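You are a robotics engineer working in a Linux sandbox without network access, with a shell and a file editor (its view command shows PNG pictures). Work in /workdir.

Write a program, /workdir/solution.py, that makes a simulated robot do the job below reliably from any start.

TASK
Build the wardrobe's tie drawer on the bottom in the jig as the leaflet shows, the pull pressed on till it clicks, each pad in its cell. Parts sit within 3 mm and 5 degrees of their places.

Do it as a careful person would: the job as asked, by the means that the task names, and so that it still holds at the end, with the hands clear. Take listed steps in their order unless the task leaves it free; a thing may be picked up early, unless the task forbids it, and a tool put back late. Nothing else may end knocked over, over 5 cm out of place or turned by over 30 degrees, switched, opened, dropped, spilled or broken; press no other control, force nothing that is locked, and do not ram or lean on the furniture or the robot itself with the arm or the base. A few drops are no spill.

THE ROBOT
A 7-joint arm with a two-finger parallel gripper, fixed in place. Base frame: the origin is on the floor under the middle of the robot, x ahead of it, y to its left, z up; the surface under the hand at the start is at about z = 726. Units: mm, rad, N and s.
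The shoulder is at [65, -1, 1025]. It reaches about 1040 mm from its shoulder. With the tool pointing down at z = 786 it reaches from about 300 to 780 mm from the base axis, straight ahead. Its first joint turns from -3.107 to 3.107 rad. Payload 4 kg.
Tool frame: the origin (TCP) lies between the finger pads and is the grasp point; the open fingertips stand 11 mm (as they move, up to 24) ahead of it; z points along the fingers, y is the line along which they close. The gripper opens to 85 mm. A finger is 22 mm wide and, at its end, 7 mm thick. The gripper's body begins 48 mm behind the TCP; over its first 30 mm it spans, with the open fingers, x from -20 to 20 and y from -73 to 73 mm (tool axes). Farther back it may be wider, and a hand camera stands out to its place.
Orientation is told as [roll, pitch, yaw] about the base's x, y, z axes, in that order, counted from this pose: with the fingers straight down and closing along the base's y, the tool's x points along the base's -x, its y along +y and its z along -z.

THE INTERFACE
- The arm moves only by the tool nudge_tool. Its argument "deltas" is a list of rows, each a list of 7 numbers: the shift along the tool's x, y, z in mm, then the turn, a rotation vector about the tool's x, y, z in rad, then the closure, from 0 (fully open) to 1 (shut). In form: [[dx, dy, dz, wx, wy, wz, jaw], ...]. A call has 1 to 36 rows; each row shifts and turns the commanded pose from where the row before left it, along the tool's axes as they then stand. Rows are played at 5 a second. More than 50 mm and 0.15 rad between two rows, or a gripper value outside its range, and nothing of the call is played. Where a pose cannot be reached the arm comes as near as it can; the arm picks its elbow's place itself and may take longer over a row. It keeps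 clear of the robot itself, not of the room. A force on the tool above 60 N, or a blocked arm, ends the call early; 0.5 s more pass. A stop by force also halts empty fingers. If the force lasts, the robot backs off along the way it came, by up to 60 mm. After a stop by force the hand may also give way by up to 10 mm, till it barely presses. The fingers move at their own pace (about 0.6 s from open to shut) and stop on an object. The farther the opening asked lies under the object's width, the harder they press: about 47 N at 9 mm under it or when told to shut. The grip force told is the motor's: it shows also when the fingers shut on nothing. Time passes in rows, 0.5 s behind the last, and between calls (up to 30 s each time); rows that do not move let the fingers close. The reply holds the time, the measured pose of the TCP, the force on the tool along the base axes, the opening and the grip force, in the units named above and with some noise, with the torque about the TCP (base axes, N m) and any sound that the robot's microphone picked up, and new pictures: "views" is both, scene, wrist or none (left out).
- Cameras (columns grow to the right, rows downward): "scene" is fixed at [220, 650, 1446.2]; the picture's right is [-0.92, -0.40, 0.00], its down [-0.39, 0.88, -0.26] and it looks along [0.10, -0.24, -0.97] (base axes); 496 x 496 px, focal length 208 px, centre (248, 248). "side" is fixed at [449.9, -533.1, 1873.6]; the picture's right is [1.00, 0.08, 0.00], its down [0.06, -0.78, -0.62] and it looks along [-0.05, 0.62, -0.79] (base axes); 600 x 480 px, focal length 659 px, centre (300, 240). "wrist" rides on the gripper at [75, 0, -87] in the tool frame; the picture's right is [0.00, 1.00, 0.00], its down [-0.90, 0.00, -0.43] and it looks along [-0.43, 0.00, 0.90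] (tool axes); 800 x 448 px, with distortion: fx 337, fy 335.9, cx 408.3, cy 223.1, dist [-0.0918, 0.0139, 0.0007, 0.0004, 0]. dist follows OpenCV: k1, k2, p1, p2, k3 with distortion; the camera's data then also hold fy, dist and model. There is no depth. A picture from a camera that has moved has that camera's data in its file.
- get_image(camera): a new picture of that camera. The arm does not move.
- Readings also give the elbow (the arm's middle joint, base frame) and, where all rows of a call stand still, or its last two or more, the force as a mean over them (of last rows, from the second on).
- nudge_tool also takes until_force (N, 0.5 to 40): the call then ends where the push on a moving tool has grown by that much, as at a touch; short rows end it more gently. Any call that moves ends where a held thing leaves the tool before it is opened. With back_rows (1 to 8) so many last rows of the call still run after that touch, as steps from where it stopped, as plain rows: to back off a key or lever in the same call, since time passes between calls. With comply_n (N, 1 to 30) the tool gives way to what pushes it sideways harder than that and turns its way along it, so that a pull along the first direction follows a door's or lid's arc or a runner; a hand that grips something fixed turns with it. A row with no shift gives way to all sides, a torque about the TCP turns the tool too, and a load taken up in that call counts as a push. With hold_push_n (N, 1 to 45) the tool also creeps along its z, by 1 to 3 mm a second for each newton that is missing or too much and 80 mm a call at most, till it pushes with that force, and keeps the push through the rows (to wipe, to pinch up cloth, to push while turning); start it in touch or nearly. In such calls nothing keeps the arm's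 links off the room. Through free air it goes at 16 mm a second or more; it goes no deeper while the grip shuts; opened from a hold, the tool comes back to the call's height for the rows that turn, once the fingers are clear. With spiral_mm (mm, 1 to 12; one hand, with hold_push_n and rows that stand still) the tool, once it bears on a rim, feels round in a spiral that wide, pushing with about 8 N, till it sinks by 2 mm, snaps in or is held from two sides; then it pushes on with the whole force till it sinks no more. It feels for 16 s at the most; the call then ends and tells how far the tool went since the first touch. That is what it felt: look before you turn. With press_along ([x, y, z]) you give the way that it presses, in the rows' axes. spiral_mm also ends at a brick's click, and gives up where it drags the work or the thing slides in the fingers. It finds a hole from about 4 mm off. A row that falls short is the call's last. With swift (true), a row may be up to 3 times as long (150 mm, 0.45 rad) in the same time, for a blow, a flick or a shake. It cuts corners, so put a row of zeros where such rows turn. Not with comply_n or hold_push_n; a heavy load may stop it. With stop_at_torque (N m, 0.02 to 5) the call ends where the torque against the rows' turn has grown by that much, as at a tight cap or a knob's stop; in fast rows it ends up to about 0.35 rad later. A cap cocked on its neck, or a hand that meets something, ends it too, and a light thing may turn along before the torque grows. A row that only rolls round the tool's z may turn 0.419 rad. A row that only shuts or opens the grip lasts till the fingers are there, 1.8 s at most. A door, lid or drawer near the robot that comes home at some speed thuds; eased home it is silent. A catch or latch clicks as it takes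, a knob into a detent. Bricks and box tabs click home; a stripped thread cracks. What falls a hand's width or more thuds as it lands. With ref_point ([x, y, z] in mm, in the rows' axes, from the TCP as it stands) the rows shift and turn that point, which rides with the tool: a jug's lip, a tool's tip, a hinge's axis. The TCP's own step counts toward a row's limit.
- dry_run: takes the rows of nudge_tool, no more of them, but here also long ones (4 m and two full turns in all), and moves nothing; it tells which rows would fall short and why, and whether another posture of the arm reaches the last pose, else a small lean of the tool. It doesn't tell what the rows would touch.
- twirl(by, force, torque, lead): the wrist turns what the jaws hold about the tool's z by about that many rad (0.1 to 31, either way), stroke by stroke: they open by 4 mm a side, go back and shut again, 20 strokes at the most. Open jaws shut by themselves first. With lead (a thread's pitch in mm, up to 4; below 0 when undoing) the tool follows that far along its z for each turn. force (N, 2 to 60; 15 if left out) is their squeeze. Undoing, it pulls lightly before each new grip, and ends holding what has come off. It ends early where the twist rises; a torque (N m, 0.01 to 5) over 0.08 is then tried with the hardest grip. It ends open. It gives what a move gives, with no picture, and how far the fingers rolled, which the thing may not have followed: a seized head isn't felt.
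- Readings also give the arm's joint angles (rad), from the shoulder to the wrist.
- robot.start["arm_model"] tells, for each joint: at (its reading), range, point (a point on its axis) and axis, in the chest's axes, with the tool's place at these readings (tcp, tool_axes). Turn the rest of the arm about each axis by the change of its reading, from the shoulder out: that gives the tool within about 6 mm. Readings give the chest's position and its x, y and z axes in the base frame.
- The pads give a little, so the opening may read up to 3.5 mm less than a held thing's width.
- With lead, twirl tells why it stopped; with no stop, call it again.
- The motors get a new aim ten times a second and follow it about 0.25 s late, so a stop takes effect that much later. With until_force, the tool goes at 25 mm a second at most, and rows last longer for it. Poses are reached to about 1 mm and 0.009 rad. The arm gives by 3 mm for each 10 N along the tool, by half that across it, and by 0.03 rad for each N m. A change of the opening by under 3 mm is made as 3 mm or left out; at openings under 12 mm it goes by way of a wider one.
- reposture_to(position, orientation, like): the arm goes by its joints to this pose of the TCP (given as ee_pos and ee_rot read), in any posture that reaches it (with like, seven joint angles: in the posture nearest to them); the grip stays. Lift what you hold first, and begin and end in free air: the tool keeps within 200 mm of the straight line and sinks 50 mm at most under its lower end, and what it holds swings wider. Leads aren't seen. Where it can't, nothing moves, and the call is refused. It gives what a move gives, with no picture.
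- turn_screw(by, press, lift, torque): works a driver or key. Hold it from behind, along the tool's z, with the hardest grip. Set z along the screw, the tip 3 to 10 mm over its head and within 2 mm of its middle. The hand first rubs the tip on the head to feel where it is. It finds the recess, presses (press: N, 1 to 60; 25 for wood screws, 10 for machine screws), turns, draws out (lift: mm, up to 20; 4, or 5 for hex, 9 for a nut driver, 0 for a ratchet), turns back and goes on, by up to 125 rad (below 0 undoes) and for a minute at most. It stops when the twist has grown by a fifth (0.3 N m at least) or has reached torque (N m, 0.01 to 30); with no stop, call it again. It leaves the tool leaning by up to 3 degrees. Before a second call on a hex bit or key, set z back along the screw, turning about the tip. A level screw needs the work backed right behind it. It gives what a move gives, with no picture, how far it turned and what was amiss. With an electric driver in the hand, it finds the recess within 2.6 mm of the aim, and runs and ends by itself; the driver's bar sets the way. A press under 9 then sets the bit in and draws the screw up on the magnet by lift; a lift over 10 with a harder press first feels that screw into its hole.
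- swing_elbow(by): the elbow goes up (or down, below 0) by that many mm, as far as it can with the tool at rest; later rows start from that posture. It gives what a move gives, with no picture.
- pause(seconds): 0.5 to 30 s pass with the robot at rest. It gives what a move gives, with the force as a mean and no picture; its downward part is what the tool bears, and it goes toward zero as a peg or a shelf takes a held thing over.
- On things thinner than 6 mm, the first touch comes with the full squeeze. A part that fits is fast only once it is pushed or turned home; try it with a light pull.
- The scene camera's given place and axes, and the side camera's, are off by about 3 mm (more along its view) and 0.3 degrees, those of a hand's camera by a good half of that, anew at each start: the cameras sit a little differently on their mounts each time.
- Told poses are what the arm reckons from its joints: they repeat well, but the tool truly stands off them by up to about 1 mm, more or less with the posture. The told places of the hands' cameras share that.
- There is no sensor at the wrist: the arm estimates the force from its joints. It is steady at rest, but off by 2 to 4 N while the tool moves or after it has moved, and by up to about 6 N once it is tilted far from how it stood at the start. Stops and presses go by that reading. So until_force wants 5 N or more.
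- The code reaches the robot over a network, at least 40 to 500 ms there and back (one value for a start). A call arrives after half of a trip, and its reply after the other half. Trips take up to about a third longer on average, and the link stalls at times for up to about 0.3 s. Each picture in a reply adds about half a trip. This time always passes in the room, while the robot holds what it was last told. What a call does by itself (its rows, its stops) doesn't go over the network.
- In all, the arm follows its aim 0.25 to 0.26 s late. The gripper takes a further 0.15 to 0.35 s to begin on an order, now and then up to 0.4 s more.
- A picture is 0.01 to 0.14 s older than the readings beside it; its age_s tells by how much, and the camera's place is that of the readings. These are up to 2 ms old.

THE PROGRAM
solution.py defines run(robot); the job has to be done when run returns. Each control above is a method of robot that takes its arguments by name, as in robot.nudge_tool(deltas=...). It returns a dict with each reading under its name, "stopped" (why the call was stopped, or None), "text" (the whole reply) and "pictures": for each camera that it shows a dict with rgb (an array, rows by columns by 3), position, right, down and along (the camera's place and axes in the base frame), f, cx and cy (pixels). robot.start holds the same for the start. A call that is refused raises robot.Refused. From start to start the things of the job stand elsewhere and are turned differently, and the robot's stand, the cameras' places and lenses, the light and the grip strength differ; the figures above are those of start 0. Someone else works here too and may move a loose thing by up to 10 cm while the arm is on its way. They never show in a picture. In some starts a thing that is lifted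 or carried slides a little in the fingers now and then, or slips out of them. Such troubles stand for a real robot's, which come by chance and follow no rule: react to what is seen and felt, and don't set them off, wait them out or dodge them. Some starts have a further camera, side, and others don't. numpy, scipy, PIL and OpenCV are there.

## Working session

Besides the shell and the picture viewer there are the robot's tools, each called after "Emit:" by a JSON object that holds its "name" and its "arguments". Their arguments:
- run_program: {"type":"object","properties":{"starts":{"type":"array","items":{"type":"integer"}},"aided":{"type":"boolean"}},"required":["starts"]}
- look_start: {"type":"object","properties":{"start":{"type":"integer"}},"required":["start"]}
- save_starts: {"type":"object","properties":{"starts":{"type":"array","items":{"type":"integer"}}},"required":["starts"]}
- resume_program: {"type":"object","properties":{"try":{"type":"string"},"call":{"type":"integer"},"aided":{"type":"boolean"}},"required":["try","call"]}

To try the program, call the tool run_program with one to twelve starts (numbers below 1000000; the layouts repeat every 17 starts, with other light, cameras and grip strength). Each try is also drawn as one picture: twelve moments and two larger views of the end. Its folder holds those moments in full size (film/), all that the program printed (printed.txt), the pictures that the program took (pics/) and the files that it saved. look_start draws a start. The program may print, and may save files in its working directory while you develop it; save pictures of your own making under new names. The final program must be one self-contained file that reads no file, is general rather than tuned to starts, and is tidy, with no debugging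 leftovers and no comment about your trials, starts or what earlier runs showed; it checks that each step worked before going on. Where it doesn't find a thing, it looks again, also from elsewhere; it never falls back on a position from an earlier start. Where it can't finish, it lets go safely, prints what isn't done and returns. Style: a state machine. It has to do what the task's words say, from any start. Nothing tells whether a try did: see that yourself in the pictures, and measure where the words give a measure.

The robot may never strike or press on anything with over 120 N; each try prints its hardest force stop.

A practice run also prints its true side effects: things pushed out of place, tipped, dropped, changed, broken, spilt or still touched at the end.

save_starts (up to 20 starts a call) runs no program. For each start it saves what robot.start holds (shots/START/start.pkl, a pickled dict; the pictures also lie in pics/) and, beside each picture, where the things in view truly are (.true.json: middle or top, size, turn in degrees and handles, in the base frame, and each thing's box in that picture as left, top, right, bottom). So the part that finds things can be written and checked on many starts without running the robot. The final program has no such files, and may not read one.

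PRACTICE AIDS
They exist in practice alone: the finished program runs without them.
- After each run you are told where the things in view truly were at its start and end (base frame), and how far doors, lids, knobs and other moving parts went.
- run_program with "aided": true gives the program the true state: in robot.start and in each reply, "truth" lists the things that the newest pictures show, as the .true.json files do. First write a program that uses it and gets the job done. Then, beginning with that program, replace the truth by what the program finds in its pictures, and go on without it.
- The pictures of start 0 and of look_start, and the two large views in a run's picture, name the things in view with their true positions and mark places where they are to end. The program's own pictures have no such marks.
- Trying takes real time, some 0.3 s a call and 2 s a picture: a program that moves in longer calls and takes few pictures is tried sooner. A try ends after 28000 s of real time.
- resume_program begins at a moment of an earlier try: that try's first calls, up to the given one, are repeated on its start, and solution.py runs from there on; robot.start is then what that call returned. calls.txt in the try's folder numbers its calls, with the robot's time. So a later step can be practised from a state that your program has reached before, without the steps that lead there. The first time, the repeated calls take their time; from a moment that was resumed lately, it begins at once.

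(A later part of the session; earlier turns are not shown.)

```bash
cd /workdir && cat src/d_arm.py src/z_dev.py
```

```text
# ---------------------------------------------------------------- the arm

STIFFNESS = 2.5     # N for each mm that the tool is held back along its z
EASY_RADIUS = 510.0


class Trouble(Exception):
    """A step did not work out; the message says how."""


class Linkage:
    """The arm's kinematics, to tell what it reaches and to choose a plain elbow-up posture."""

    def __init__(self, start):
        model = start["arm_model"]
        self.chest = Frame(start["chest position"], np.array(start["chest axes"]).T)
        self.rest, self.limits = np.array(model["at"]), np.array(model["range"])
        self.points, self.axes = np.array(model["point"]), np.array(model["axis"], float)
        self.axes /= np.linalg.norm(self.axes, axis=1, keepdims=True)
        self.tool = Frame(model["tcp"], np.array(model["tool_axes"]).T)

    def forward(self, joints):
        link, points, axes = self.chest, [], []
        for point, axis, R in zip(self.points, self.axes,
                                  rotation(self.axes * (joints - self.rest)[:, None])):
            points.append(link(point))
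            axes.append(link.R @ axis)
            link = link @ Frame(point - R @ point, R)
        tool = link @ self.tool
        return tool, np.hstack([np.cross(axes, tool.p - points) / 300, axes]).T

    def posture(self, goal):
        """Joint angles that put the tool at goal (base frame) with some margin, or None."""
        bearing = np.arctan2(goal.p[1], goal.p[0] - self.points[0, 0])
        joints = np.array([bearing, 0.6, 0, 1.5, 0, 1.0, wrap(yaw_and_lean(goal.R)[0] - bearing - np.pi)])
        free = [0, 1, 3, 4, 5, 6]
        for _ in range(25):
            tool, slope = self.forward(joints)
            miss = np.r_[(goal.p - tool.p) / 300, Rotation.from_matrix(goal.R @ tool.R.T).as_rotvec()]
            if np.abs(miss).max() < 1e-3:
                clear = np.all(np.abs(joints - self.limits.mean(1)) < np.ptp(self.limits, axis=1) / 2 - 0.08)
                return joints if clear and joints[3] > 0.33 and joints[5] > 0.2 else None
            slope = slope[:, free]
            joints[free] += np.clip(np.linalg.solve(slope.T @ slope + 1e-4 * np.eye(6), slope.T @ miss), -0.4, 0.4)
        return None


class Arm:
    """Moves the hand to poses in the work frame, and takes pictures."""

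    def __init__(self, robot):
        self.robot, self.reply = robot, robot.start
        self.linkage = Linkage(robot.start)
        self.work = Frame()
        self.aim, self.gap = self.tool, self.opening
        self.clicked = False
        picture = robot.start["pictures"]["wrist"]
        u, _, vt = np.linalg.svd(np.array([picture[axis] for axis in ("right", "down", "along")]).T)
        self.eye = Frame(CAMERA_IN_TOOL, self.tool.R.T @ u @ vt)

    @property
    def tool(self):
        R = Rotation.from_euler("xyz", self.reply["ee_rot"]).as_matrix() @ FINGERS_DOWN
        return self.work.inverse @ Frame(self.reply["ee_pos"], R)

    @property
    def opening(self):
        return self.reply["opening"]

    @property
    def give(self):
        """How far the tool is held up from its aim (mm), and tipped about its closing line (degrees)."""
        return np.array([self.tool.p[2] - self.aim.p[2], (self.aim.inverse @ self.tool).R[2, 0] / DEG])

    @property
    def wound(self):
        """Whether the upper arm has twisted so far that the first joint may run into its end."""
        return abs(self.reply["joint angles"][2]) > 1.3

    def caught(self, free):
        """Whether the arm gives more than it did in free air; this tells of a touch finer than its force."""
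        NOTE('GIVE', (self.give - free).round(2))
        return bool(np.any(np.abs(self.give - free) > (1.5, 0.28)))

    def work_in(self, frame):
        """From now on poses are told in frame."""
        self.aim = frame.inverse @ self.aim
        self.work = self.work @ frame

    def reaches(self, *goals):
        return all(self.linkage.posture(self.work @ goal) is not None for goal in goals)

    def easy_yaw(self, p):
        """The yaw that leaves the last joint in the middle of its range at p."""
        towards = self.work.inverse(self.linkage.points[0]) - p
        return np.arctan2(towards[1], towards[0])

    def strain(self, tool):
        """How awkward a pose is for the wrist."""
        yaw, lean = yaw_and_lean(tool.R)
        return wrap(yaw - self.easy_yaw(tool.p)) ** 2 + 20 * np.linalg.norm(lean) + 100 * abs(tool.R[2, 1])

    def path(self, start, goal, stride):
        """Poses from start to goal that turn the way round that the last joint allows."""
        (yaw0, lean0), (yaw1, lean1) = yaw_and_lean(start.R), yaw_and_lean(goal.R)
        easy0, easy1 = self.easy_yaw(start.p), self.easy_yaw(goal.p)
        turn = wrap(yaw1 - easy1) + wrap(easy1 - easy0) - wrap(yaw0 - easy0)
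        if abs(wrap(turn)) < 0.3:
            turn = wrap(turn)
        count = int(0.999 + max(np.linalg.norm(goal.p - start.p) / stride,
                                (abs(turn) + np.linalg.norm(lean1 - lean0)) / 0.14))
        return [tool_frame(start.p + t * (goal.p - start.p), yaw0 + t * turn, lean0 + t * (lean1 - lean0))
                for t in np.linspace(0, 1, count + 1)]

    def detour(self, start, goal):
        """A waypoint amid the arm's range, if the straight way leads out of that range."""
        poses = self.path(start, goal, 45)
        if self.reaches(*poses[1:-1]):
            return []
        middle = poses[len(poses) // 2]
        radius = np.linalg.norm((self.work(middle.p) - self.linkage.points[0])[:2])
        return [Frame(middle.p + heading(self.easy_yaw(middle.p)) * (radius - EASY_RADIUS), middle.R)]

    def move(self, *goals, gap=None, stride=45, halt=2, rest=0, picture=False, **options):
        """Goes through the goals, halting briefly at each; tells whether nothing stopped it."""
        self.gap = self.gap if gap is None else gap
        still, rows = [[0] * 6], []
        for goal in goals:
            poses = self.path(self.aim, goal, stride)
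            steps = [before.inverse @ after for before, after in zip(poses, poses[1:])]
            leg = [[*step.p, *Rotation.from_matrix(step.R).as_rotvec()] for step in steps]
            rows += (still * halt if rows and leg else []) + leg
            self.aim = goal
        jaw = float(np.clip(1 - self.gap / 85, 0, 1))
        rows = [[*map(float, row), jaw] for row in rows + still * rest or still]
        while rows:
            call, rows = rows[:36], rows[36:]
            views = "wrist" if picture and not rows else "none"
            self.reply = self.robot.nudge_tool(deltas=call, views=views, **options)
            LOG('move', self, options)
            self.clicked |= any(sound in str(self.reply.get("heard")) for sound in ("snap", "click"))
            if self.reply["stopped"]:
                self.aim = self.tool
                return False
        return True

    def go(self, *goals, **options):
        """A move through free air, which has to arrive."""
        for _ in range(3):
            if not self.move(*goals, **options):
                raise Trouble(f"the hand was stopped on its way ({self.reply['stopped']})")
            off = self.aim.inverse @ self.tool
            if np.linalg.norm(off.p) < 3 and Rotation.from_matrix(off.R).magnitude() < DEG:
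                return
            goals, self.aim = [self.aim], self.tool
            if np.linalg.norm(self.reply["wrist_force"]) > 12:
                raise Trouble("the hand met something on its way")
        raise Trouble("the hand did not reach its place")

    def look(self, *goals, **options):
        self.go(*goals, rest=1, picture=True, **options)
        return self.view()

    def view(self):
        """The picture that came with the last move."""
        LOG('view', self, None)
        return View(self.reply["pictures"]["wrist"], self.tool, self.eye, self.opening)

    def settle(self, goal, point):
        """Brings a point that rides with the tool over its place at goal. The arm passes over
        very small steps, so it backs off and comes in again until its readings are close."""
        for attempt in range(2, 12):
            miss = (self.tool(point) - goal(point)) * [1, 1, 0]
            turn = wrap(self.tool.yaw - goal.yaw)
            shifts, turns = np.linalg.norm(miss) > 0.25 + attempt / 50, abs(turn) > (0.07 + attempt / 150) * DEG
            if not (shifts or turns):
                return
            aim = Frame(self.aim.p - shifts * miss / attempt, spin(-turn * turns / attempt) @ self.aim.R)
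            self.move(Frame(aim.p + shifts * np.array([2.5, 2.5, 0]), spin(turns * 1.6 * DEG) @ aim.R), aim)

    def wiggle(self, radius, sink):
        """Goes once round a small level circle and back to its middle, that much lower."""
        middle = raised(self.aim, -sink)
        circle = [Frame(middle.p + radius * heading(middle.yaw + angle), middle.R) for angle in np.arange(10) * np.pi / 4]
        self.move(*circle, middle, halt=0, rest=1)

    def lower(self, z, force, stride=8):
        """Goes straight down to z or to a touch; tells whether it got there."""
        goal = at_height(self.aim, z)
        if self.move(goal, stride=stride, until_force=force):
            return True
        self.aim = at_height(goal, self.tool.p[2])
        return False

    def press(self, force):
        """Pushes straight down with about that force and eases off; returns how far the tool sank."""
        start = self.tool.p[2]
        self.move(at_height(self.aim, start - force / STIFFNESS), stride=4, rest=2)
        sunk = start - self.tool.p[2]
        self.move(at_height(self.aim, start - sunk), stride=8)
        return sunk

    def grip(self, gap):
        self.move(gap=gap, rest=1)

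    def reposture(self, goal):
        target = self.work @ goal
        turn = Rotation.from_matrix(target.R @ FINGERS_DOWN).as_euler("xyz")
        self.reply = self.robot.reposture_to(position=target.p.tolist(), orientation=turn.tolist(),
                                             like=self.linkage.posture(target).tolist())
        self.aim = goal


def viewpoint(eye, yaw, tilt=0.0):
    """The tool pose with the camera at eye; at a tilt of 25 degrees it looks straight down."""
    R = tool_frame(eye, yaw, heading(yaw + np.pi / 2) * tilt).R
    return Frame(np.array(eye, float) - R @ CAMERA_IN_TOOL, R)




import pickle, os, traceback
VIEWS, NOTES = [], []
RNG = np.random.default_rng(int.from_bytes(os.urandom(4), 'little'))
DEV = dict(dict(rough=0, drop={}, stop=(), resume=None, padoff=0, until=None, after=False), **DEV)
ROUGH = RNG.random() < DEV['rough']
FIRST = {}
def PECK(job):
    p = np.array(PECKS[job.pecks % len(PECKS)], float)
    if ROUGH and job.part.name not in FIRST:
        FIRST[job.part.name] = 1
        k = RNG.integers(3); a = RNG.uniform(.7, 2.0) * RNG.choice([-1, 1])
        p = np.array([[a, 0, 0], [0, a, a], [0, a, 0] if RNG.random() < .5 else [0, 0, a]][k])
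    NOTE('PECK', job.pecks, p.round(2))
    return p
def fmt(f):
    return '(%.2f %.2f %.2f | %.2f %.2f %.2f)' % (*f.p, *(Rotation.from_matrix(f.R).as_rotvec() / DEG))
def LOG(what, arm, extra):
    r = arm.reply
    if what == 'view':
        VIEWS.append(dict(pic={k: v for k, v in r['pictures']['wrist'].items() if k != 'rgb'}, opening=r['opening'], work=(arm.work.p, arm.work.R), eye=(arm.eye.p, arm.eye.R), tool=(arm.tool.p, arm.tool.R), clock=r['clock'], truth=r.get('truth'),
                          others=JOB[0].todo and [(p.name, p.pose.p, p.pose.R) for p in JOB[0].others()], start=START))
        NOTE('  view', len(VIEWS) - 1)
    else:
        t = arm.tool; y, l = yaw_and_lean(t.R)
        NOTE('  t=%.1f' % r['clock'], t.p.round(1), 'yaw %.1f' % (y / DEG), (l / DEG).round(1), 'off', (t.p - arm.aim.p).round(1), 'F', (arm.work.R.T @ r['wrist_force']).round(0), 'M', (arm.work.R.T @ r['torque']).round(2), 'op', r['opening'], r['grasp_force'], 'J', np.round(r['joint angles'][:3], 1), extra or '', (r['stopped'] or '')[:60],
             *[k + ':' + str(r[k]) for k in r if k not in ('clock', 'ee_pos', 'ee_rot', 'wrist_force', 'torque', 'opening', 'grasp_force', 'joint angles', 'elbow', 'chest position', 'chest axes', 'stopped', 'text', 'pictures', 'truth', 'mean force', "joints allow a turn about the tool's z of")])
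def NOTE(*a):
    NOTES.append(' '.join(map(str, a)))
class Stop(Exception): pass
class Proxy:
    """Practice only: lets go of the part in mid-carry, to see what the recovery makes of it."""
    def __init__(s, robot):
        s.robot, s.start, s.Refused, s.reposture_to, s.done, s.calls = robot, robot.start, robot.Refused, robot.reposture_to, set(), 0
        s.one = RNG.choice(DEV['drop']['one']) if 'one' in DEV['drop'] else None
    def nudge_tool(s, deltas, **k):
        job = JOB[0]; state = [n for n in NOTES[-40:] if n.startswith('##')][-1:] 
        s.calls += 1
        if s.calls > 4000: raise Stop('calls')
        if job.todo and job.held is not None and state and state[0].split()[1] in ('check_grip', 'lay_pad') and job.part.name not in s.done:
            s.done.add(job.part.name)
            if s.one == len(job.built) or RNG.random() < DEV['drop'].get(type(job.part).__name__, 0):
                n = int(RNG.integers(1, max(2, len(deltas) - 2))); jaw = 1 - (job.width + 8) / 85
                NOTE('FORCED', job.part.name, n, len(deltas))
                deltas = [d if i < n else [*d[:6], jaw] for i, d in enumerate(deltas)][:n + 3]
                s.robot.nudge_tool(deltas=deltas, views='none')
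                r = dict(s.robot.nudge_tool(deltas=[[0] * 6 + [1.0]] * 2, views='none')); r['stopped'] = 'forced: the held thing left the tool'
                return r
        return s.robot.nudge_tool(deltas=deltas, **k)
JOB, START = [], {}
_find_fallen, _landing, _next_part = Job.find_fallen, Job.landing, Job.next_part
def find_fallen(self):
    nxt = _find_fallen(self)
    if type(self.part).__name__ in DEV['stop'] and nxt != self.approach: raise Stop('fallen')
    return nxt
def landing(self, held):
    c, home, fall = _landing(self, held)
    if home and DEV['padoff'] and isinstance(self.part, Pad):
        home = Frame(home.p + [0, FIRST.setdefault('off' + self.part.name, RNG.choice([-1, 1]) * DEV['padoff']), 0], home.R)
    return c, home, fall
def next_part(self):
    if DEV['until'] and len(self.built) >= DEV['until']: raise Stop('until')
    if DEV['after'] and any(n.startswith('FORCED') for n in NOTES): raise Stop('after')
    return _next_part(self)
Job.find_fallen, Job.landing, Job.next_part = find_fallen, landing, next_part
def run(robot):
    np.set_printoptions(suppress=True, linewidth=200)
    NOTE('ROUGH', ROUGH)
    try:
        proxy = Proxy(robot); R = DEV['resume']
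        if R:
            NOTE(list(robot.start))
            proxy.start = {**R['start'], **robot.start, 'pictures': {'wrist': dict(right=[1, 0, 0], down=[0, 1, 0], along=[0, 0, 1])}}
        START.update({k: proxy.start[k] for k in ('arm_model', 'chest position', 'chest axes')})
        job = Job(proxy); JOB.append(job)
        if R:
            job.arm.work_in(Frame(*R['work'])); job.arm.eye = Frame(*R['eye'])
            job.built, job.todo = job.todo[:R['n']], job.todo[R['n']:]
            for p in job.built: p.pose = p.home
            job.find_jig = job.next_part
        job.run()
    except Stop as e:
        NOTE('STOP', e); print('stop', e)
    except Exception:
        NOTE(traceback.format_exc()); print(traceback.format_exc()[-600:])
    finally:
        pickle.dump(VIEWS, open('views.pkl', 'wb'))
        open('notes.txt', 'w').write('\n'.join(NOTES) + '\n')
```

```bash
cd /workdir && sed -n 1,300p src/e_job.py
```

```text
# ---------------------------------------------------------------- the job

CLEARANCE = 84.0    # things are carried this high, over the drawer and the racks
AISLE = 130.0       # up to this y the hand is clear of the leaflets however it is turned
PATIENCE = 10       # so many troubles with one part end the job
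TIME_LIMIT = 2400.0
NUDGE = 1.6         # a pad that lies farther than this from the middle of its cell is drawn there
LOOKOUTS = [(480, 200), (480, -150), (250, 450), (200, -450)]       # base frame
SURVEY = [(-200, 150), (120, 190), (380, 220), (430, -30), (200, -120), (-250, -100), (-450, 60)]
CALIBRATION = [((-140, 30, 190), 0), ((-160, -30, 240), 0), ((-40, 110, 170), -90), ((40, 130, 230), -90),
               ((140, 30, 190), 180), ((160, -30, 240), 180)]
PECKS = [(0, 0, 0), (0, 0.8, -0.8), (0, -0.8, 0.8), (1.5, 0, 0), (-1.5, 0, 0), (0, 1.5, 1.5), (0, -1.5, -1.5)]


class Job:
    """The state machine: each state is a method that returns the next one."""

    def __init__(self, robot):
        self.arm = Arm(robot)
        self.todo, self.built = kit(), []
        self.grip = None        # the tool in the axes of the part, as chosen
        self.held = None        # the part in the tool's axes, while it is held
        self.seen = None        # the same, as the last picture in the fingers had it
        self.width = 0.0        # how wide it is where it is held
        self.upright = True     # whether it can be put back from that grip
        self.target = None      # where the held part is to go
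        self.room = None        # what stands around the part that is to be picked
        self.suspects = []      # places where the part may lie fallen
        self.misses = []        # tool poses in which the fallen part was not got
        self.felt = False       # whether the fingertips have felt the part at home
        self.survey = SURVEY
        self.troubles = self.pecks = self.nudges = 0

    def run(self):
        state = self.find_jig
        while state:
            exhausted = self.troubles >= PATIENCE or self.arm.reply["clock"] > TIME_LIMIT
            if exhausted and state in (self.approach, self.search, self.find_fallen, self.salvage):
                state = self.finish
            NOTE('##', state.__name__, self.todo and self.part.name)
            try:
                if self.arm.wound and state in (self.approach, self.salvage, self.put_back, self.set_down):
                    self.unwind()
                state = state()
            except (Trouble, self.arm.robot.Refused) as trouble:
                print(f"{self.part.name if self.todo else 'drawer'}: {trouble}")
                NOTE('TROUBLE', trouble)
                self.troubles += 1
                state = self.recover if self.todo and self.troubles < PATIENCE + 3 else None
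        print("Not done: " + ", ".join(part.name for part in self.todo) if self.todo else "The drawer is built.")

    # ------------------------------------------------------------ helpers

    @property
    def part(self):
        return self.todo[0]

    def others(self):
        """The other parts whose places are known."""
        own = self.part.pose.p if self.part.pose else np.inf
        return self.built + [part for part in self.todo[1:] if part.pose and np.linalg.norm(part.pose.p - own) > 8]

    def blocks(self):
        return [part.block for part in self.others()]

    def passing(self, tool, held):
        """The tool raised, if need be, so that it and what it holds pass over the work."""
        points = np.vstack([hand_points(self.arm.gap)] + ([held(self.part.corners)] if held else []))
        return raised(tool, max(0, CLEARANCE - tool(points)[:, 2].min()))

    def route(self, goal):
        """Waypoints to goal that lead over the work and keep out of the leaflets."""
        start, end = (self.passing(pose, self.held) for pose in (self.arm.aim, goal))
        off = start.inverse @ end
        if np.linalg.norm((goal.p - start.p)[:2]) < 15 and Rotation.from_matrix(off.R).magnitude() < 0.2:
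            return [goal]
        aisle = [Frame((pose.p[0], min(pose.p[1], AISLE), pose.p[2]), pose.R) for pose in (start, end)]
        return [start, aisle[0], *self.arm.detour(*aisle), aisle[1], end, goal]

    def look_at(self, point, distance, aside=(0, 0)):
        """A picture from as nearly above the point as the arm and the leaflets allow, or None."""
        yaw = self.arm.easy_yaw(point)
        point = point + spin(yaw) @ [*aside, 0]
        for tilt in np.array([25, 15, 35, 5, 45, -5, 55]) * DEG:
            slant = tilt - 25 * DEG
            tool = viewpoint(point + distance * (UP * np.cos(slant) + heading(yaw) * np.sin(slant)), yaw, tilt)
            if self.arm.reaches(tool) and Room([]).overlap(tool, 85, 0).max() < -20:
                return self.arm.look(*self.route(tool), gap=85)
        return None

    def unwind(self):
        """Brings the arm back to its plain posture, high over the drawer."""
        arm, point = self.arm, np.array([0, -20, 330])
        arm.move(self.passing(arm.aim, self.held), stride=6)
        arm.move(at_height(arm.aim, point[2]))
        NOTE('UNWIND', arm.reply['joint angles'])
        arm.reposture(tool_frame(point, arm.easy_yaw(point)))

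    def overview(self):
        return self.look_at(np.array([0, -30, 0]), 280)

    def landing(self, held):
        """The handiest way to put the part home as it is held: its cost, placement and fall."""
        part, room, ways = self.part, Room([part.block for part in self.built]), [(np.inf, None, 0)]
        for home in part.alike(part.home):
            tool = home @ held.inverse
            fall = max(0, room.overlap(tool, part.size[1] + 6, 1).max() + 2) if isinstance(part, Pad) else 0
            if self.arm.reaches(tool, self.passing(tool, held)):
                ways.append((fall / 4 + self.arm.strain(tool), home, fall))
        return min(ways, key=lambda way: way[0])

    def taking(self):
        """The best way to take the fallen part, with its cost."""
        arm, ways = self.arm, []
        for take in self.part.takes():
            way_in = [take.tool.moved([0, 0, -back, 0, 0, 0]) for back in (0, 8, 25, 60)]
            crowding = max(self.room.overlap(tool, take.gap, 1).max() for tool in way_in)
            missed = sum(np.linalg.norm(take.tool((0, 0, -40)) - tool((0, 0, -40))) < 14 for tool in self.misses)
            ways.append((3 * max(0, crowding) + arm.strain(take.tool) / 12 + 8 * missed - take.merit, take, way_in[-1]))
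        best = np.inf, None
        for cost, take, above in sorted(ways, key=lambda way: way[0]):
            if cost < best[0] and arm.reaches(take.tool, above, raised(take.tool, 90)):
                cost += 0 if take.upright else self.laying(take.held, take.gap)[0]
                best = min(best, (cost, take), key=lambda way: way[0])
        return best

    def laying(self, held, gap):
        """The handiest way to lay down a part that is held as it fell: its cost and the tool's pose."""
        ways = [(cost + self.arm.strain(tool) / 10 + 3 * max(0, self.room.overlap(tool, gap, 0).max() - 2), tool)
                for tool, cost in self.part.layings(held)]
        reached = (way for way in sorted(ways, key=lambda way: way[0]) if self.arm.reaches(way[1], raised(way[1], 90)))
        return next(reached, (np.inf, None))

    def fitted(self, home):
        """Home, shifted as the parts that it joins are shifted from theirs."""
        shifts = np.zeros((2, 3))
        for shift, point in zip(shifts, home([(-self.part.joint, 0, 0), (self.part.joint, 0, 0)])):
            for mate in self.built:
                if mate.block.covers(point, 3):
                    shift += home.R.T @ (mate.pose(mate.home.inverse(point)) - point)
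        NOTE('mates', shifts.round(2).tolist())
        return self.offset(home, shifts[:, 0].mean(), *(shifts[:, 1] - self.part.outward))

    def offset(self, pose, along, first, second):
        """Pose shifted lengthwise, and sideways at the part's first and second joint."""
        return pose @ Frame.level(along, (first + second) / 2, 0, (second - first) / (2 * self.part.joint))

    def holding(self):
        return self.arm.reply["grasp_force"] > 2 and -4 < self.arm.opening - self.width < 2.5

    def let_go(self, gap):
        if self.held is not None:
            self.part.bearing, self.held = (self.arm.tool @ self.held).R[:, 0], None
        self.arm.grip(gap)
        self.arm.go(self.arm.aim.moved([0, 0, -30, 0, 0, 0]), stride=15)

    def study_grip(self, view, rest):
        """Measures how the part sits in the fingers while it still rests on the ground."""
        part = self.part
        fit, shares = part.fit(view, rest, (1, 0.5, 0.1, 0, 0, 0.3), (5, 3, 2))
        NOTE('gripped', fmt(rest.inverse @ fit), shares.round(2))
        rest = fit if shares.min() > 0.5 else rest
        if isinstance(part, Pull) and part.channel_side(view, rest) < 0:
            about = Frame(R=spin(np.pi))
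            rest, part.pose, self.grip = rest @ about, part.pose @ about, about @ self.grip
        unroll = [0, 0, 0, -(self.grip @ view.tool.inverse @ rest).R[2, 1], 0, 0]
        self.held, self.seen = (view.tool.inverse @ pose.moved(unroll) for pose in (rest, part.follow(view, rest) or rest))

    def watch(self, view):
        """Follows the part if it has slid in the fingers; gripped in its middle, it slides straight down."""
        part, before = self.part, view.tool @ self.seen
        now = part.follow(view, before)
        change = before.inverse @ (now or before)
        if abs(change.p[2]) > 1.8 or abs(change.R[2, 0]) > 1.3 * DEG:
            if not part.grip_at and abs(change.R[2, 0]) < 1.3 * DEG:
                change = Frame(change.p * UP)
            NOTE('SLID', fmt(change))
            self.held, self.seen = self.held @ change, self.seen @ change
        off = self.grip @ self.held
        if now is None or abs(off.R[2, 0]) > 8 * DEG or off.p[2] < min(-6, 8 - part.depth):
            raise Trouble("it has slid too far in the fingers")

    def carry(self, tool, **options):
        self.arm.go(*self.route(tool), rest=1, **options)
        if not self.holding():
            raise Trouble("it slipped out of the fingers")

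    def touch_top(self, point, yaw, above=16):
        """Feels down with the shut fingertips on to a point, with the hand leaning if it has to."""
        for lean in np.radians((0, 15, 30, 38, 44, 50)):
            R = tool_frame(point, yaw, heading(self.arm.easy_yaw(point) + np.pi / 2) * lean).R
            tool = Frame(point - R[:, 2] * fingertip(0) + UP * 11 * np.sin(lean), R)
            if self.arm.reaches(tool, self.passing(tool, None)):
                self.arm.go(*self.route(raised(tool, above)), gap=0, rest=2)
                self.arm.lower(tool.p[2] - 5, 6, stride=4)
                return
        raise Trouble("it cannot be reached")

    def drag(self, point, shift, yaw):
        """Draws a thing along by the fingertips on its top."""
        self.touch_top(point, yaw, max(16, 70 - point[2]))
        down = raised(self.arm.aim, -3)
        self.arm.move(down, Frame(down.p + shift, down.R), stride=3, rest=1)
        self.arm.go(raised(self.arm.aim, 30), stride=8)

    def try_again(self, why):
        """Lifts the part out of its joints for another go."""
        self.arm.go(self.passing(self.arm.aim, self.held), stride=6)
        self.pecks += 1
        if self.pecks % len(PECKS) == 0:
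            self.troubles += 2
            raise Trouble(why)
        return self.check_grip

    # ------------------------------------------------------------ states: finding things

    def find_jig(self):
        arm = self.arm
        arm.go(at_height(arm.aim, max(arm.aim.p[2], 1090)), gap=85)
        for x, y in LOOKOUTS:
            arm.reposture(viewpoint((x, y, 1170), np.arctan2(y, x) + np.pi, 15 * DEG))
            jig = find_jig(arm.look())
            if jig:
                arm.work_in(jig)
                return self.calibrate
        print("The jig is nowhere to be seen.")
        return None

    def calibrate(self):
        arm = self.arm
        poses = [viewpoint(eye, yaw * DEG) for eye, yaw in CALIBRATION]
        jig, eye, share = calibrate([arm.look(pose) for pose in poses if arm.reaches(pose)] + [self.overview()], arm.eye)
        NOTE('jig', fmt(arm.work @ jig), fmt(arm.eye.inverse @ eye), share)
        if share < 0.6:
            print("The jig cannot be measured.")
            return None
        arm.work_in(jig)
        arm.eye = eye
        return self.next_part

    def next_part(self):
        if not self.todo:
            return self.finish
        self.troubles = self.pecks = self.nudges = 0
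        self.room, self.suspects, self.misses, self.felt = Room(self.blocks()), [], [], False
        return self.approach if self.part.pose else self.search

    def search(self):
        """Looks where the part was last seen, then round the bench from where the last search ended."""
        part, suspects = self.part, [self.part.pose.p] if self.part.pose else []
        for spot in [tuple(place[:2]) for place in suspects] + self.survey:
            if spot in self.survey:
                self.survey = [*self.survey[self.survey.index(spot):], *self.survey[:self.survey.index(spot)]]
            view = self.look_at(np.array([*spot, BENCH]), 290)
            guesses = [guess for guess in part.search(view) if np.isfinite(ground(guess.p))] if view else []
            for guess in sorted(guesses, key=lambda guess: np.linalg.norm(guess.p[:2] - spot)):
                close = self.look_at(guess.p, 240)
                for again in part.search(close) if close else []:
                    if np.linalg.norm(again.p - guess.p) < 60:
                        pose = part.measure(close, part.grounded(close, again))
                        if pose:
                            part.pose, part.store = pose, part.store if isinstance(part, Panel) else pose
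                            self.room = Room(self.blocks(), close, part.block)
                            return self.approach
                        if all(np.linalg.norm((again.p - place)[:2]) > 100 for place in suspects):
                            suspects.append(again.p)
        self.suspects = [np.zeros(3), *suspects]
        self.troubles += 2
        raise Trouble("it does not stand anywhere")

    def find_fallen(self):
        """Looks from several sides at a place where the part may have fallen."""
        part, spot = self.part, np.array([*self.suspects.pop(0)[:2], 0.0])
        views = [self.look_at(spot, 300, aside) for aside in ((20, 0), (75, -100), (75, 100), (-50, 0))]
        views = [view for view in views if view]
        NOTE('FALLEN', spot.round())
        poses = part.locate(views, spot, self.others()) if len(views) > 2 else []
        for twin in self.todo * (isinstance(part, Pad) and len(views) > 0):
            there = any(np.linalg.norm(twin.home.p - pose.p) < 8 and pose.tilt < 10 * DEG for pose in poses)
            if twin.size == part.size and (there or twin.in_place(views[0])):
                self.todo.insert(0, self.todo.pop(self.todo.index(twin)))
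                self.target, self.suspects = twin.home, []
                return self.inspect
        if not poses:
            return self.find_fallen if self.suspects else self.search
        pose = min(poses, key=lambda pose: np.linalg.norm((pose.p - spot)[:2]) + 500 * part.stands(pose))
        self.suspects = []
        part.pose = part.grounded(views[0], pose) if part.stands(pose) else pose
        self.room = Room(self.blocks())
        return self.approach if part.stands(pose) else self.salvage

    # ------------------------------------------------------------ states: picking

    def approach(self):
        """Brings the open hand over the part, for the best grip, and looks whether it is still there."""
        arm, part, ways = self.arm, self.part, []
        for grip in part.grips():
            tool = part.pose @ grip
            if arm.reaches(tool, self.passing(tool, grip.inverse), raised(tool, 60)):
                crowding = max(self.room.overlap(Frame(tool.p + shift, tool.R), part.gap, 1).max()
```

```bash
cd /workdir && sed -n 300,590p src/e_job.py; cat tmp/show.sh; cat tmp/ed.py
```

```text
                crowding = max(self.room.overlap(Frame(tool.p + shift, tool.R), part.gap, 1).max()
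                               for shift in ((0, 0, 0), (0, 0, 60), (0, -40, 60)))
                ways.append((3 * max(0, crowding) + arm.strain(tool) + self.landing(grip.inverse)[0], grip))
        cost, grip = min(ways, key=lambda way: way[0], default=(np.inf, None))
        NOTE('grips', sorted(round(float(way[0]), 1) for way in ways)[:5], fmt(part.pose))
        if np.isinf(cost):
            return self.draw_nearer
        tool = part.pose @ grip
        pose = part.measure(arm.look(*self.route(raised(tool, 60)), gap=part.gap), part.pose)
        if pose is None:
            self.troubles += 1
            return self.find_fallen if self.suspects else self.search
        self.suspects = []
        turn = round(wrap(part.pose.yaw - pose.yaw) / (np.pi / 2)) * np.pi / 2
        part.pose, self.grip = pose, Frame(R=spin(turn)) @ grip
        return self.grasp

    def draw_nearer(self):
        """Draws a low part that lies too far off for a good grip towards the robot."""
        part, yaw = self.part, self.arm.easy_yaw(self.part.pose.p)
        if isinstance(part, Panel):
            raise Trouble("it cannot be reached")
        self.troubles += 1
        self.drag(part.pose.p, 40 * heading(yaw), yaw)
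        return self.search

    def grasp(self):
        arm, part = self.arm, self.part
        tool = part.pose @ self.grip
        arm.go(raised(tool, part.depth + 8), stride=20)
        if not arm.lower(tool.p[2], 10) and arm.tool.p[2] > tool.p[2] + 3:
            raise Trouble("the fingers met something")
        self.width, self.upright = part.size[1], True
        arm.grip(0)
        arm.move(rest=1, picture=not isinstance(part, Pad))
        if not self.holding():
            raise Trouble("the fingers did not get it")
        rest = arm.tool @ self.grip.inverse
        rest = Frame.level(*rest.p[:2], part.pose.p[2], rest.yaw)
        rest = rest @ Frame(rest.inverse(part.pose.p) * np.abs(rest.R.T @ arm.tool.R[:, 0]).round() * [1, 1, 0])
        self.held = arm.tool.inverse @ rest
        if not isinstance(part, Pad):
            self.study_grip(arm.view(), rest)
        NOTE('held', fmt(self.grip @ self.held))
        arm.go(raised(arm.aim, 24), stride=8)
        return self.lay_pad if isinstance(part, Pad) else self.check_grip

    # ------------------------------------------------------------ states: building

    def check_grip(self):
        """Holds the part over the felt, against which it shows well, and measures how it sits."""
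        arm, part = self.arm, self.part
        home = self.landing(self.held)[1]
        if home is None:
            raise Trouble("it cannot be put home from this grip")
        self.target = self.fitted(home)
        tool = self.passing(home @ self.grip, self.held)
        tool.p[:2] += 25 * heading(yaw_and_lean(tool.R)[0])[:2] - home.p[:2] / 4
        self.carry(tool, picture=True)
        view = arm.view()
        self.watch(view)
        fit, shares = part.fit(view, view.tool @ self.held, (0.1, 0.5, 0, 0, 0, 0.3), (3, 2))
        NOTE('checked', fmt((view.tool @ self.held).inverse @ fit), shares.round(2), fmt(self.grip @ self.held))
        if shares[1] > 0.5:
            self.held = view.tool.inverse @ fit
        arm.go(self.passing(self.target @ self.held.inverse, self.held))
        return self.enter

    def enter(self):
        """Feels the part into its joints. Where it catches it is wiggled, or else lifted for another go."""
        arm, part = self.arm, self.part
        tool = self.offset(self.target, *PECK(self)) @ self.held.inverse
        over = raised(tool, part.entry[0] + 6)
        arm.clicked = False
        arm.go(raised(over, min(18, arm.aim.p[2] - over.p[2])), stride=15)
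        if not arm.lower(over.p[2], 9):
            return self.try_again("it meets the work too early")
        arm.settle(over, self.held(part.foot))
        NOTE('lined', fmt(self.target.inverse @ arm.tool @ self.held @ Frame(part.foot)))
        free, wiggles = arm.give, [1.6, 2.4, 2.0]
        for _ in range(20):
            if arm.aim.p[2] < tool.p[2] + part.entry[1] + 1:
                break
            arm.move(raised(arm.aim, -2))
            while arm.caught(free):
                NOTE('CAUGHT', round(arm.aim.p[2] - tool.p[2], 1), (arm.give - free).round(2))
                if not wiggles:
                    return self.try_again("it does not enter its joints")
                arm.wiggle(wiggles.pop(0), 1.2 if abs(arm.give[0] - free[0]) < 2.5 else 0)
        if not self.holding():
            raise Trouble("it slipped out of the fingers")
        return self.press_pull if isinstance(part, Pull) else self.seat

    def seat(self):
        """Pushes the panel down until a firm push takes it no further."""
        arm, part = self.arm, self.part
        home = (self.target @ self.held.inverse).p[2]
        arm.lower(home, 15, stride=5)
        for _ in range(6):
            if arm.press(28) < 1 or arm.tool.p[2] < home - 2:
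                break
        proud = arm.tool.p[2] - home
        NOTE('SEATED', fmt(self.target.inverse @ arm.tool @ self.held))
        if proud > min(part.entry[0] / 2, 10):
            return self.try_again("it does not go home")
        self.let_go(part.gap)
        return self.push_home if abs(proud) > 1.3 else self.inspect

    def push_home(self):
        """Presses on the panel's top near both ends with the fingertips, and feels how high it stands."""
        arm, part = self.arm, self.part
        for force in (30, 45):
            proud = []
            for point in self.target([(-0.72 * part.joint, 0, 0), (0.72 * part.joint, 0, 0)]):
                easy = arm.easy_yaw(point)
                self.touch_top(point, easy + wrap(self.target.yaw + np.pi / 2 - easy, np.pi))
                arm.press(force)
                proud.append(arm.tool.p[2] - fingertip(0) - point[2])
                arm.go(raised(arm.aim, 20), stride=15)
            NOTE('PROUD', np.round(proud, 2))
            self.felt = np.abs(proud).max() < 1.6
            if self.felt:
                return self.inspect
        part.pose = raised(self.target, np.mean(proud))
        raise Trouble("it does not sit at its height")

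    def press_pull(self):
        """Presses the pull till it clicks: in the grip, then harder with the fingertips on its top."""
        arm, part = self.arm, self.part
        arm.lower((self.target @ self.held.inverse).p[2], 8, stride=3)
        arm.press(24)
        NOTE('SEATED', fmt(self.target.inverse @ arm.tool @ self.held), arm.clicked)
        self.let_go(part.gap)
        if not arm.clicked:
            self.touch_top(self.target((0, part.CHANNEL, 0)), yaw_and_lean(arm.aim.R)[0])
            for force in (30, 42, 52, 58):
                if not arm.clicked:
                    arm.press(force)
            part.pose = at_height(self.target, arm.tool.p[2] - fingertip(0))
            arm.go(raised(arm.aim, 30), stride=15)
        if not arm.clicked:
            raise Trouble("it does not click")
        self.felt = True
        return self.inspect

    def lay_pad(self):
        """Lowers the pad into its cell as far as the fingers clear the walls, and lets it go."""
        arm, part = self.arm, self.part
        _, self.target, fall = self.landing(self.held)
        if self.target is None:
            raise Trouble("it cannot be put home from this grip")
        tool = self.target @ self.held.inverse
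        self.carry(raised(tool, 72))
        arm.settle(raised(tool, 72), self.held(part.middle))
        arm.lower(tool.p[2] + fall, 7, stride=5)
        NOTE('fall', round(fall, 1), fmt(self.target.inverse @ arm.tool @ self.held))
        if arm.tool.p[2] > tool.p[2] + fall + 3 or not self.holding():
            self.suspects = [self.target.p]
            raise Trouble("it does not enter its cell")
        self.let_go(part.size[1] + 5)
        return self.inspect

    def inspect(self):
        """Looks whether the part sits in its place, and notes how."""
        part = self.part
        view = self.look_at(part.home.p, 185) if isinstance(part, Pad) else self.overview()
        part.home = min(part.alike(part.home), key=lambda home: abs(wrap(home.yaw - self.target.yaw)))
        for wall in self.built[:4] * (len(self.built) < 6):
            wall.pose = wall.in_place(view) or wall.home
        part.pose = part.in_place(view) or (part.home if self.felt else None)
        if part.pose is None and isinstance(part, Panel):
            return self.push_home
        if part.pose is None:
            self.suspects = [part.home.p]
            raise Trouble("it is not seen in its place")
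        NOTE('SITS', (part.pose.p - part.home.p).round(2), round(wrap(part.pose.yaw - part.home.yaw) / DEG, 1))
        if isinstance(part, Pad) and np.linalg.norm((part.pose.p - part.home.p)[:2]) > NUDGE and self.nudges < 3:
            return self.nudge_pad
        self.built.append(self.todo.pop(0))
        return self.next_part

    def nudge_pad(self):
        """Draws the pad to the middle of its cell with the fingertips on its top."""
        arm, part = self.arm, self.part
        self.nudges += 1
        shift = (part.home.p - part.pose.p) * [1, 1, 0]
        easy = arm.easy_yaw(part.pose.p)
        self.drag(part.pose.p - 6 * unit(shift), 1.1 * shift, easy + wrap(-easy, np.pi))
        return self.inspect

    # ------------------------------------------------------------ states: setting things right

    def recover(self):
        """Decides how to go on after a trouble."""
        arm, part = self.arm, self.part
        arm.move(rest=1)
        fell_back = False
        if self.held is not None and self.holding():
            if self.troubles < PATIENCE + 2:
                return self.put_back if self.upright else self.set_down
        elif self.held is not None:
            NOTE('DROP', fmt(arm.tool @ self.held))
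            place = (arm.tool @ self.held).p
            fell_back = not self.suspects and part.pose.tilt < DEG and np.linalg.norm((part.pose.p - place)[:2]) < 40
            self.suspects = [place]
        self.let_go(max(arm.gap, arm.opening + 6))
        if self.suspects and not fell_back:
            return self.find_fallen
        return self.approach if part.pose else self.search

    def put_back(self):
        """Stands the held part where it came from, to grip it afresh."""
        arm, part = self.arm, self.part
        arm.go(self.passing(arm.aim, self.held), stride=6)
        stores = [part.store, part.store @ Frame(R=spin(np.pi))]
        part.pose = min(stores, key=lambda store: arm.strain(store @ self.held.inverse))
        tool = part.pose @ self.held.inverse
        arm.go(*self.route(raised(tool, 40)))
        for radius in (2, 3.5, 0):
            arm.lower(tool.p[2] - 8, 8, stride=5)
            arm.press(12)
            if not radius or arm.tool.p[2] < tool.p[2] + 4 or not isinstance(part, Panel):
                break
            arm.wiggle(radius, 2)
        self.let_go(part.gap)
        return self.find_fallen if self.suspects else self.approach

    def salvage(self):
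        """Takes a fallen part as it lies."""
        arm, part = self.arm, self.part
        self.suspects = [part.pose.p]
        cost, take = self.taking()
        if cost > 15 + 15 * self.nudges:
            return self.draw_clear
        NOTE('SALVAGE', round(cost, 1), take.width, round(take.gap), fmt(part.pose), fmt(take.tool), take.held.p.round())
        self.width, self.upright, self.misses = take.width, take.upright, [*self.misses, take.tool]
        arm.go(*self.route(take.tool.moved([0, 0, -60, 0, 0, 0])), gap=take.gap)
        if not arm.move(take.tool.moved([0, 0, 7 * (take.depth < 11 and not take.upright and not isinstance(part, Pad)), 0, 0, 0]), stride=6, until_force=7):
            advance = fingertip(take.width) - fingertip(take.gap)
            arm.move(*(arm.aim.moved([0, 0, -back, 0, 0, 0]) for back in (advance + 6, advance + 0.3)))
        arm.grip(0)
        if arm.opening < (25 if isinstance(part, Pad) else take.width - 4):
            arm.grip(take.gap)
            raise Trouble("the fingers did not get it")
        self.held = Frame(arm.tool.inverse(take.tool.p) * [1, 0, 1]) @ take.held
        arm.move(raised(arm.aim, 36), stride=4)
        if isinstance(part, Pad):
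            self.width = max(arm.opening, 25)
        self.carry(self.passing(arm.aim, self.held), stride=12)
        self.suspects, self.misses, self.nudges = [], [], 0
        return self.put_back if take.upright else self.set_down

    def draw_clear(self):
        """Draws a fallen part away from what is in the fingers' way."""
        part, pose, ways = self.part, self.part.pose, []
        body = np.array(list(product(np.linspace(-0.5, 0.5, 41), (-0.5, 0, 0.5), (0, -0.5, -1)))) * part.size
        for shift in (22 * heading(pose.yaw + k * np.pi / 4) for k in range(8)):
            part.pose = Frame(pose.p + shift, pose.R)
            points = np.vstack([pose(body) + share * shift for share in (0.5, 1)])
            blocked = max(0, (self.room.heights(points, 0) - points[:, 2]).max() - 3)
            ways.append((min(self.taking()[0], 200) + 5 * blocked, shift))
        part.pose, shift = pose, min(ways, key=lambda way: way[0])[1]
        NOTE('CLEAR', [round(float(way[0])) for way in ways], shift.round())
        self.nudges, self.troubles = self.nudges + 1, self.troubles + 1
        easy = self.arm.easy_yaw(pose.p)
        self.drag(pose(part.middle) + UP * part.extent(UP), shift, easy + wrap(pose.yaw + np.pi / 2 - easy, np.pi))
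        return self.find_fallen

    def set_down(self):
        """Lays the part down where it can be taken in a better way."""
        arm, part = self.arm, self.part
        tool = self.laying(self.held, self.width + 16)[1]
        self.carry(raised(tool, 25))
        arm.lower(tool.p[2] - 8, 7, stride=5)
        self.suspects, part.pose = [(tool @ self.held)(part.middle)], None
        self.let_go(self.width + 16)
        self.troubles += 1
        return self.find_fallen

    def finish(self):
        self.overview()
        return None


def run(robot):
    Job(robot).run()
#!/bin/bash
# show.sh RUN PATTERN N : the notes from PATTERN on, without the looking round
awk "/$2/{f=1} f" runs/$1/notes.txt | sed 's/off \[[^]]*\]//; s/M \[[^]]*\]//; s/J \[[^]]*\]//; s/  */ /g; s/stopped in row/stop/' | cut -c1-140 | awk '/## find_fallen/{s=1} /^FALLEN/{s=0} /## search/{s=1; print} /^TROUBLE|## approach/{s=0} !s' | grep -v "^HOME.*\[0. 0.\]" | head -$3
def sub(f,a,b,n=1):
    f='/workdir/src/'+f+'.py'; s=open(f).read(); assert s.count(a)>=1,(f,a); assert n!=1 or s.count(a)==1,(f,a,s.count(a)); open(f,'w').write(s.replace(a,b))
def cut(f,a,b,new):
    f='/workdir/src/'+f+'.py'; s=open(f).read(); i=s.index(a); j=s.index(b,i); open(f,'w').write(s[:i]+new+s[j:])
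```

```bash
cd /workdir && grep -n "##\|TROUBLE\|SALVAGE\|DROP\|FALLEN\|candidate\|^measure\|CLEAR" runs/023_start90/notes.txt | awk '/front/{f=1} f' | cut -c1-150 | head -90
```

```text
129:## next_part front
130:## approach front
134:measure [('(-1.15 -0.10 -0.03 | 0.00 0.00 0.00)', array([0.95, 0.96])), ('(-1.30 -0.10 0.14 | 0.00 -0.00 180.00)', array([0.48, 0.9 ]))]
135:## grasp front
145:## check_grip front
148:TROUBLE the hand was stopped on its way (stopped in row 1: the held thing left the tool; the commanded pose is now the measured one)
149:## recover front
151:DROP (-355.01 1.18 86.08 | -0.09 0.09 -90.04)
154:## approach front
158:measure [('(-8.75 -0.37 -0.14 | -0.00 0.00 -0.06)', array([0.06, 0.52])), ('(-8.81 -0.32 -0.13 | 0.00 0.00 179.96)', array([0.06, 0.46]))]
159:## find_fallen front
168:FALLEN [-355.    1.    0.]
169:candidate 1.28 (-311.08 -2.55 34.75 | -43.31 43.99 -82.04)
170:## salvage front
171:SALVAGE 1.1 60 76 (-311.08 -2.55 34.75 | -43.31 43.99 -82.04) (-344.94 -17.31 31.13 | 108.25 107.49 32.86) [15. 30. 16.]
178:## set_down front
180:TROUBLE the hand was stopped on its way (stopped in row 14: the held thing left the tool; the commanded pose is now the measured one)
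181:## recover front
183:DROP (266.62 -0.46 90.75 | -66.84 66.90 -70.52)
186:## find_fallen front
195:FALLEN [267.  -0.   0.]
196:candidate 1.02 (266.08 -2.00 36.96 | -69.47 69.25 -69.71)
197:## salvage front
198:SALVAGE -10.9 60 76 (266.08 -2.00 36.96 | -69.47 69.25 -69.71) (236.08 -1.90 50.96 | -127.50 -127.06 0.00) [ 0. 30. 14.]
203:TROUBLE the fingers did not get it
204:## recover front
208:## find_fallen front
217:FALLEN [266.  -2.   0.]
218:candidate 1.6 (240.85 1.24 60.78 | 0.17 0.17 -90.05)
219:## salvage front
220:SALVAGE -29.0 12 29 (240.85 1.24 60.78 | 0.17 0.17 -90.05) (240.85 1.21 67.28 | -127.23 -127.11 -0.24) [0. 0. 6.]
226:## put_back front
242:## approach front
246:measure [('(-1.02 1.34 -2.22 | -0.00 0.00 0.33)', array([0.34, 0.35])), ('(-1.14 1.40 -2.09 | -0.00 -0.00 -179.66)', array([0.1 , 0.35]))]
247:## search front
250:candidate 0.7 (-347.63 8.54 54.00 | 0.00 0.00 90.00)
251:candidate 0.57 (-319.57 -16.40 54.00 | 0.00 0.00 88.50)
252:candidate 0.49 (-345.51 81.81 39.00 | 0.00 0.00 88.50)
253:candidate 0.47 (-314.62 86.03 39.00 | 0.00 0.00 87.00)
256:candidate 0.73 (-350.40 6.84 54.00 | 0.00 0.00 90.00)
257:candidate 0.56 (-347.40 80.34 39.00 | 0.00 0.00 90.00)
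258:measure [('(-0.79 -2.56 -0.02 | -0.00 0.00 0.03)', array([0.23, 0.86])), ('(-0.62 -2.66 -0.02 | -0.00 -0.00 -179.97)', array([0.16, 0.78]))]
261:candidate 0.75 (-348.63 8.94 54.00 | 0.00 0.00 91.50)
262:candidate 0.66 (-350.51 80.91 39.00 | 0.00 0.00 91.50)
263:candidate 0.44 (-349.19 -38.28 54.00 | 0.00 0.00 87.00)
264:measure [('(-2.22 -0.06 0.82 | 0.00 -0.00 -1.13)', array([0.35, 0.95])), ('(-1.47 0.01 -0.00 | -0.00 -0.00 178.89)', array([0.16, 0.93]))]
265:measure [('(-1.54 -0.89 0.00 | 0.00 0.00 3.32)', array([0.06, 0.89])), ('(-1.52 -0.90 0.01 | 0.00 0.00 -176.68)', array([0.05, 0.89]))]
268:candidate 0.49 (-349.91 4.45 54.00 | 0.00 0.00 90.00)
269:candidate 0.44 (-315.41 80.95 39.00 | 0.00 0.00 90.00)
270:measure [('(2.02 1.52 0.60 | -0.00 0.00 -0.23)', array([0.19, 0.41])), ('(1.83 1.38 0.35 | 0.00 0.00 179.77)', array([0.12, 0.35]))]
275:candidate 0.55 (-362.23 81.47 39.00 | 0.00 0.00 91.50)
276:candidate 0.5 (-349.69 3.77 54.00 | 0.00 0.00 91.50)
279:candidate 0.54 (-346.00 81.49 39.00 | 0.00 0.00 90.00)
280:candidate 0.53 (-319.00 -8.51 54.00 | 0.00 0.00 90.00)
281:candidate 0.49 (-315.67 95.26 39.00 | 0.00 0.00 88.50)
282:measure [('(4.56 0.03 0.04 | -0.00 -0.00 -0.03)', array([0.11, 0.62])), ('(4.55 0.03 0.05 | 0.00 -0.00 -179.98)', array([0.11, 0.63]))]
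283:measure [('(0.35 0.57 0.15 | -0.00 0.00 1.23)', array([0.08, 0.47])), ('(0.34 0.58 0.11 | -0.00 -0.00 -178.80)', array([0.06, 0.43]))]
286:candidate 0.66 (-346.79 7.77 54.00 | 0.00 0.00 90.00)
287:candidate 0.49 (-347.52 91.75 39.00 | 0.00 0.00 88.50)
288:measure [('(-5.81 1.00 0.82 | 0.00 -0.00 0.01)', array([0.19, 0.9 ])), ('(-0.72 1.00 -0.03 | 0.00 -0.00 -179.98)', array([0.16, 0.83]))]
291:candidate 0.76 (-148.87 340.52 39.00 | 0.00 0.00 162.00)
292:candidate 0.54 (-168.40 349.02 39.00 | 0.00 0.00 159.00)
293:candidate 0.53 (-152.92 375.24 39.00 | 0.00 0.00 142.50)
294:candidate 0.46 (14.26 135.82 39.00 | 0.00 0.00 0.00)
299:candidate 0.57 (98.00 333.20 39.00 | 0.00 0.00 166.50)
300:candidate 0.54 (116.72 268.42 39.00 | 0.00 0.00 175.50)
301:candidate 0.51 (81.25 268.39 39.00 | 0.00 0.00 157.50)
304:candidate 0.69 (-189.91 346.93 39.00 | 0.00 0.00 168.00)
305:candidate 0.61 (-206.41 326.72 39.00 | 0.00 0.00 171.00)
306:candidate 0.52 (-204.23 361.25 39.00 | 0.00 0.00 154.50)
307:candidate 0.42 (446.59 283.37 39.00 | 0.00 0.00 24.00)
310:candidate 0.52 (-23.74 295.03 39.00 | 0.00 0.00 168.00)
311:candidate 0.51 (-29.22 320.48 39.00 | 0.00 0.00 171.00)
312:candidate 0.48 (7.43 149.37 39.00 | 0.00 0.00 0.00)
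313:candidate 0.47 (139.31 147.84 39.00 | 0.00 0.00 178.50)
314:candidate 0.43 (-214.73 351.93 39.00 | 0.00 0.00 169.50)
319:candidate 0.59 (169.96 -74.05 39.00 | 0.00 0.00 90.00)
320:candidate 0.43 (202.96 -47.05 54.00 | 0.00 0.00 90.00)
323:candidate 0.48 (217.57 -80.67 39.00 | 0.00 0.00 90.00)
324:candidate 0.48 (245.65 -83.46 39.00 | 0.00 0.00 93.00)
325:candidate 0.47 (271.61 -93.37 39.00 | 0.00 0.00 91.50)
326:measure [('(3.22 -1.28 -0.04 | -0.00 -0.00 0.20)', array([0.11, 0.51])), ('(2.70 -2.54 -0.09 | 0.00 0.00 -179.84)', array([0.09, 0.5 ]))]
329:candidate 0.58 (165.31 -62.75 39.00 | 0.00 0.00 90.00)
330:candidate 0.55 (267.31 -70.25 54.00 | 0.00 0.00 90.00)
331:candidate 0.54 (294.00 -60.64 54.00 | 0.00 0.00 88.50)
332:candidate 0.48 (235.86 -63.29 54.00 | 0.00 0.00 84.00)
333:candidate 0.45 (-127.19 190.75 39.00 | 0.00 0.00 0.00)
334:candidate 0.43 (27.32 198.54 39.00 | 0.00 0.00 162.00)
335:measure [('(0.45 3.32 -0.11 | -0.00 -0.00 1.03)', array([0.1 , 0.25])), ('(2.88 2.77 0.02 | -0.00 0.00 179.75)', array([0.09, 0.34]))]
336:measure [('(0.60 -1.07 -0.59 | -0.00 0.00 0.07)', array([0.21, 0.2 ])), ('(-0.02 0.25 0.04 | -0.00 -0.00 179.34)', array([0.18, 0.2 ]))]
```

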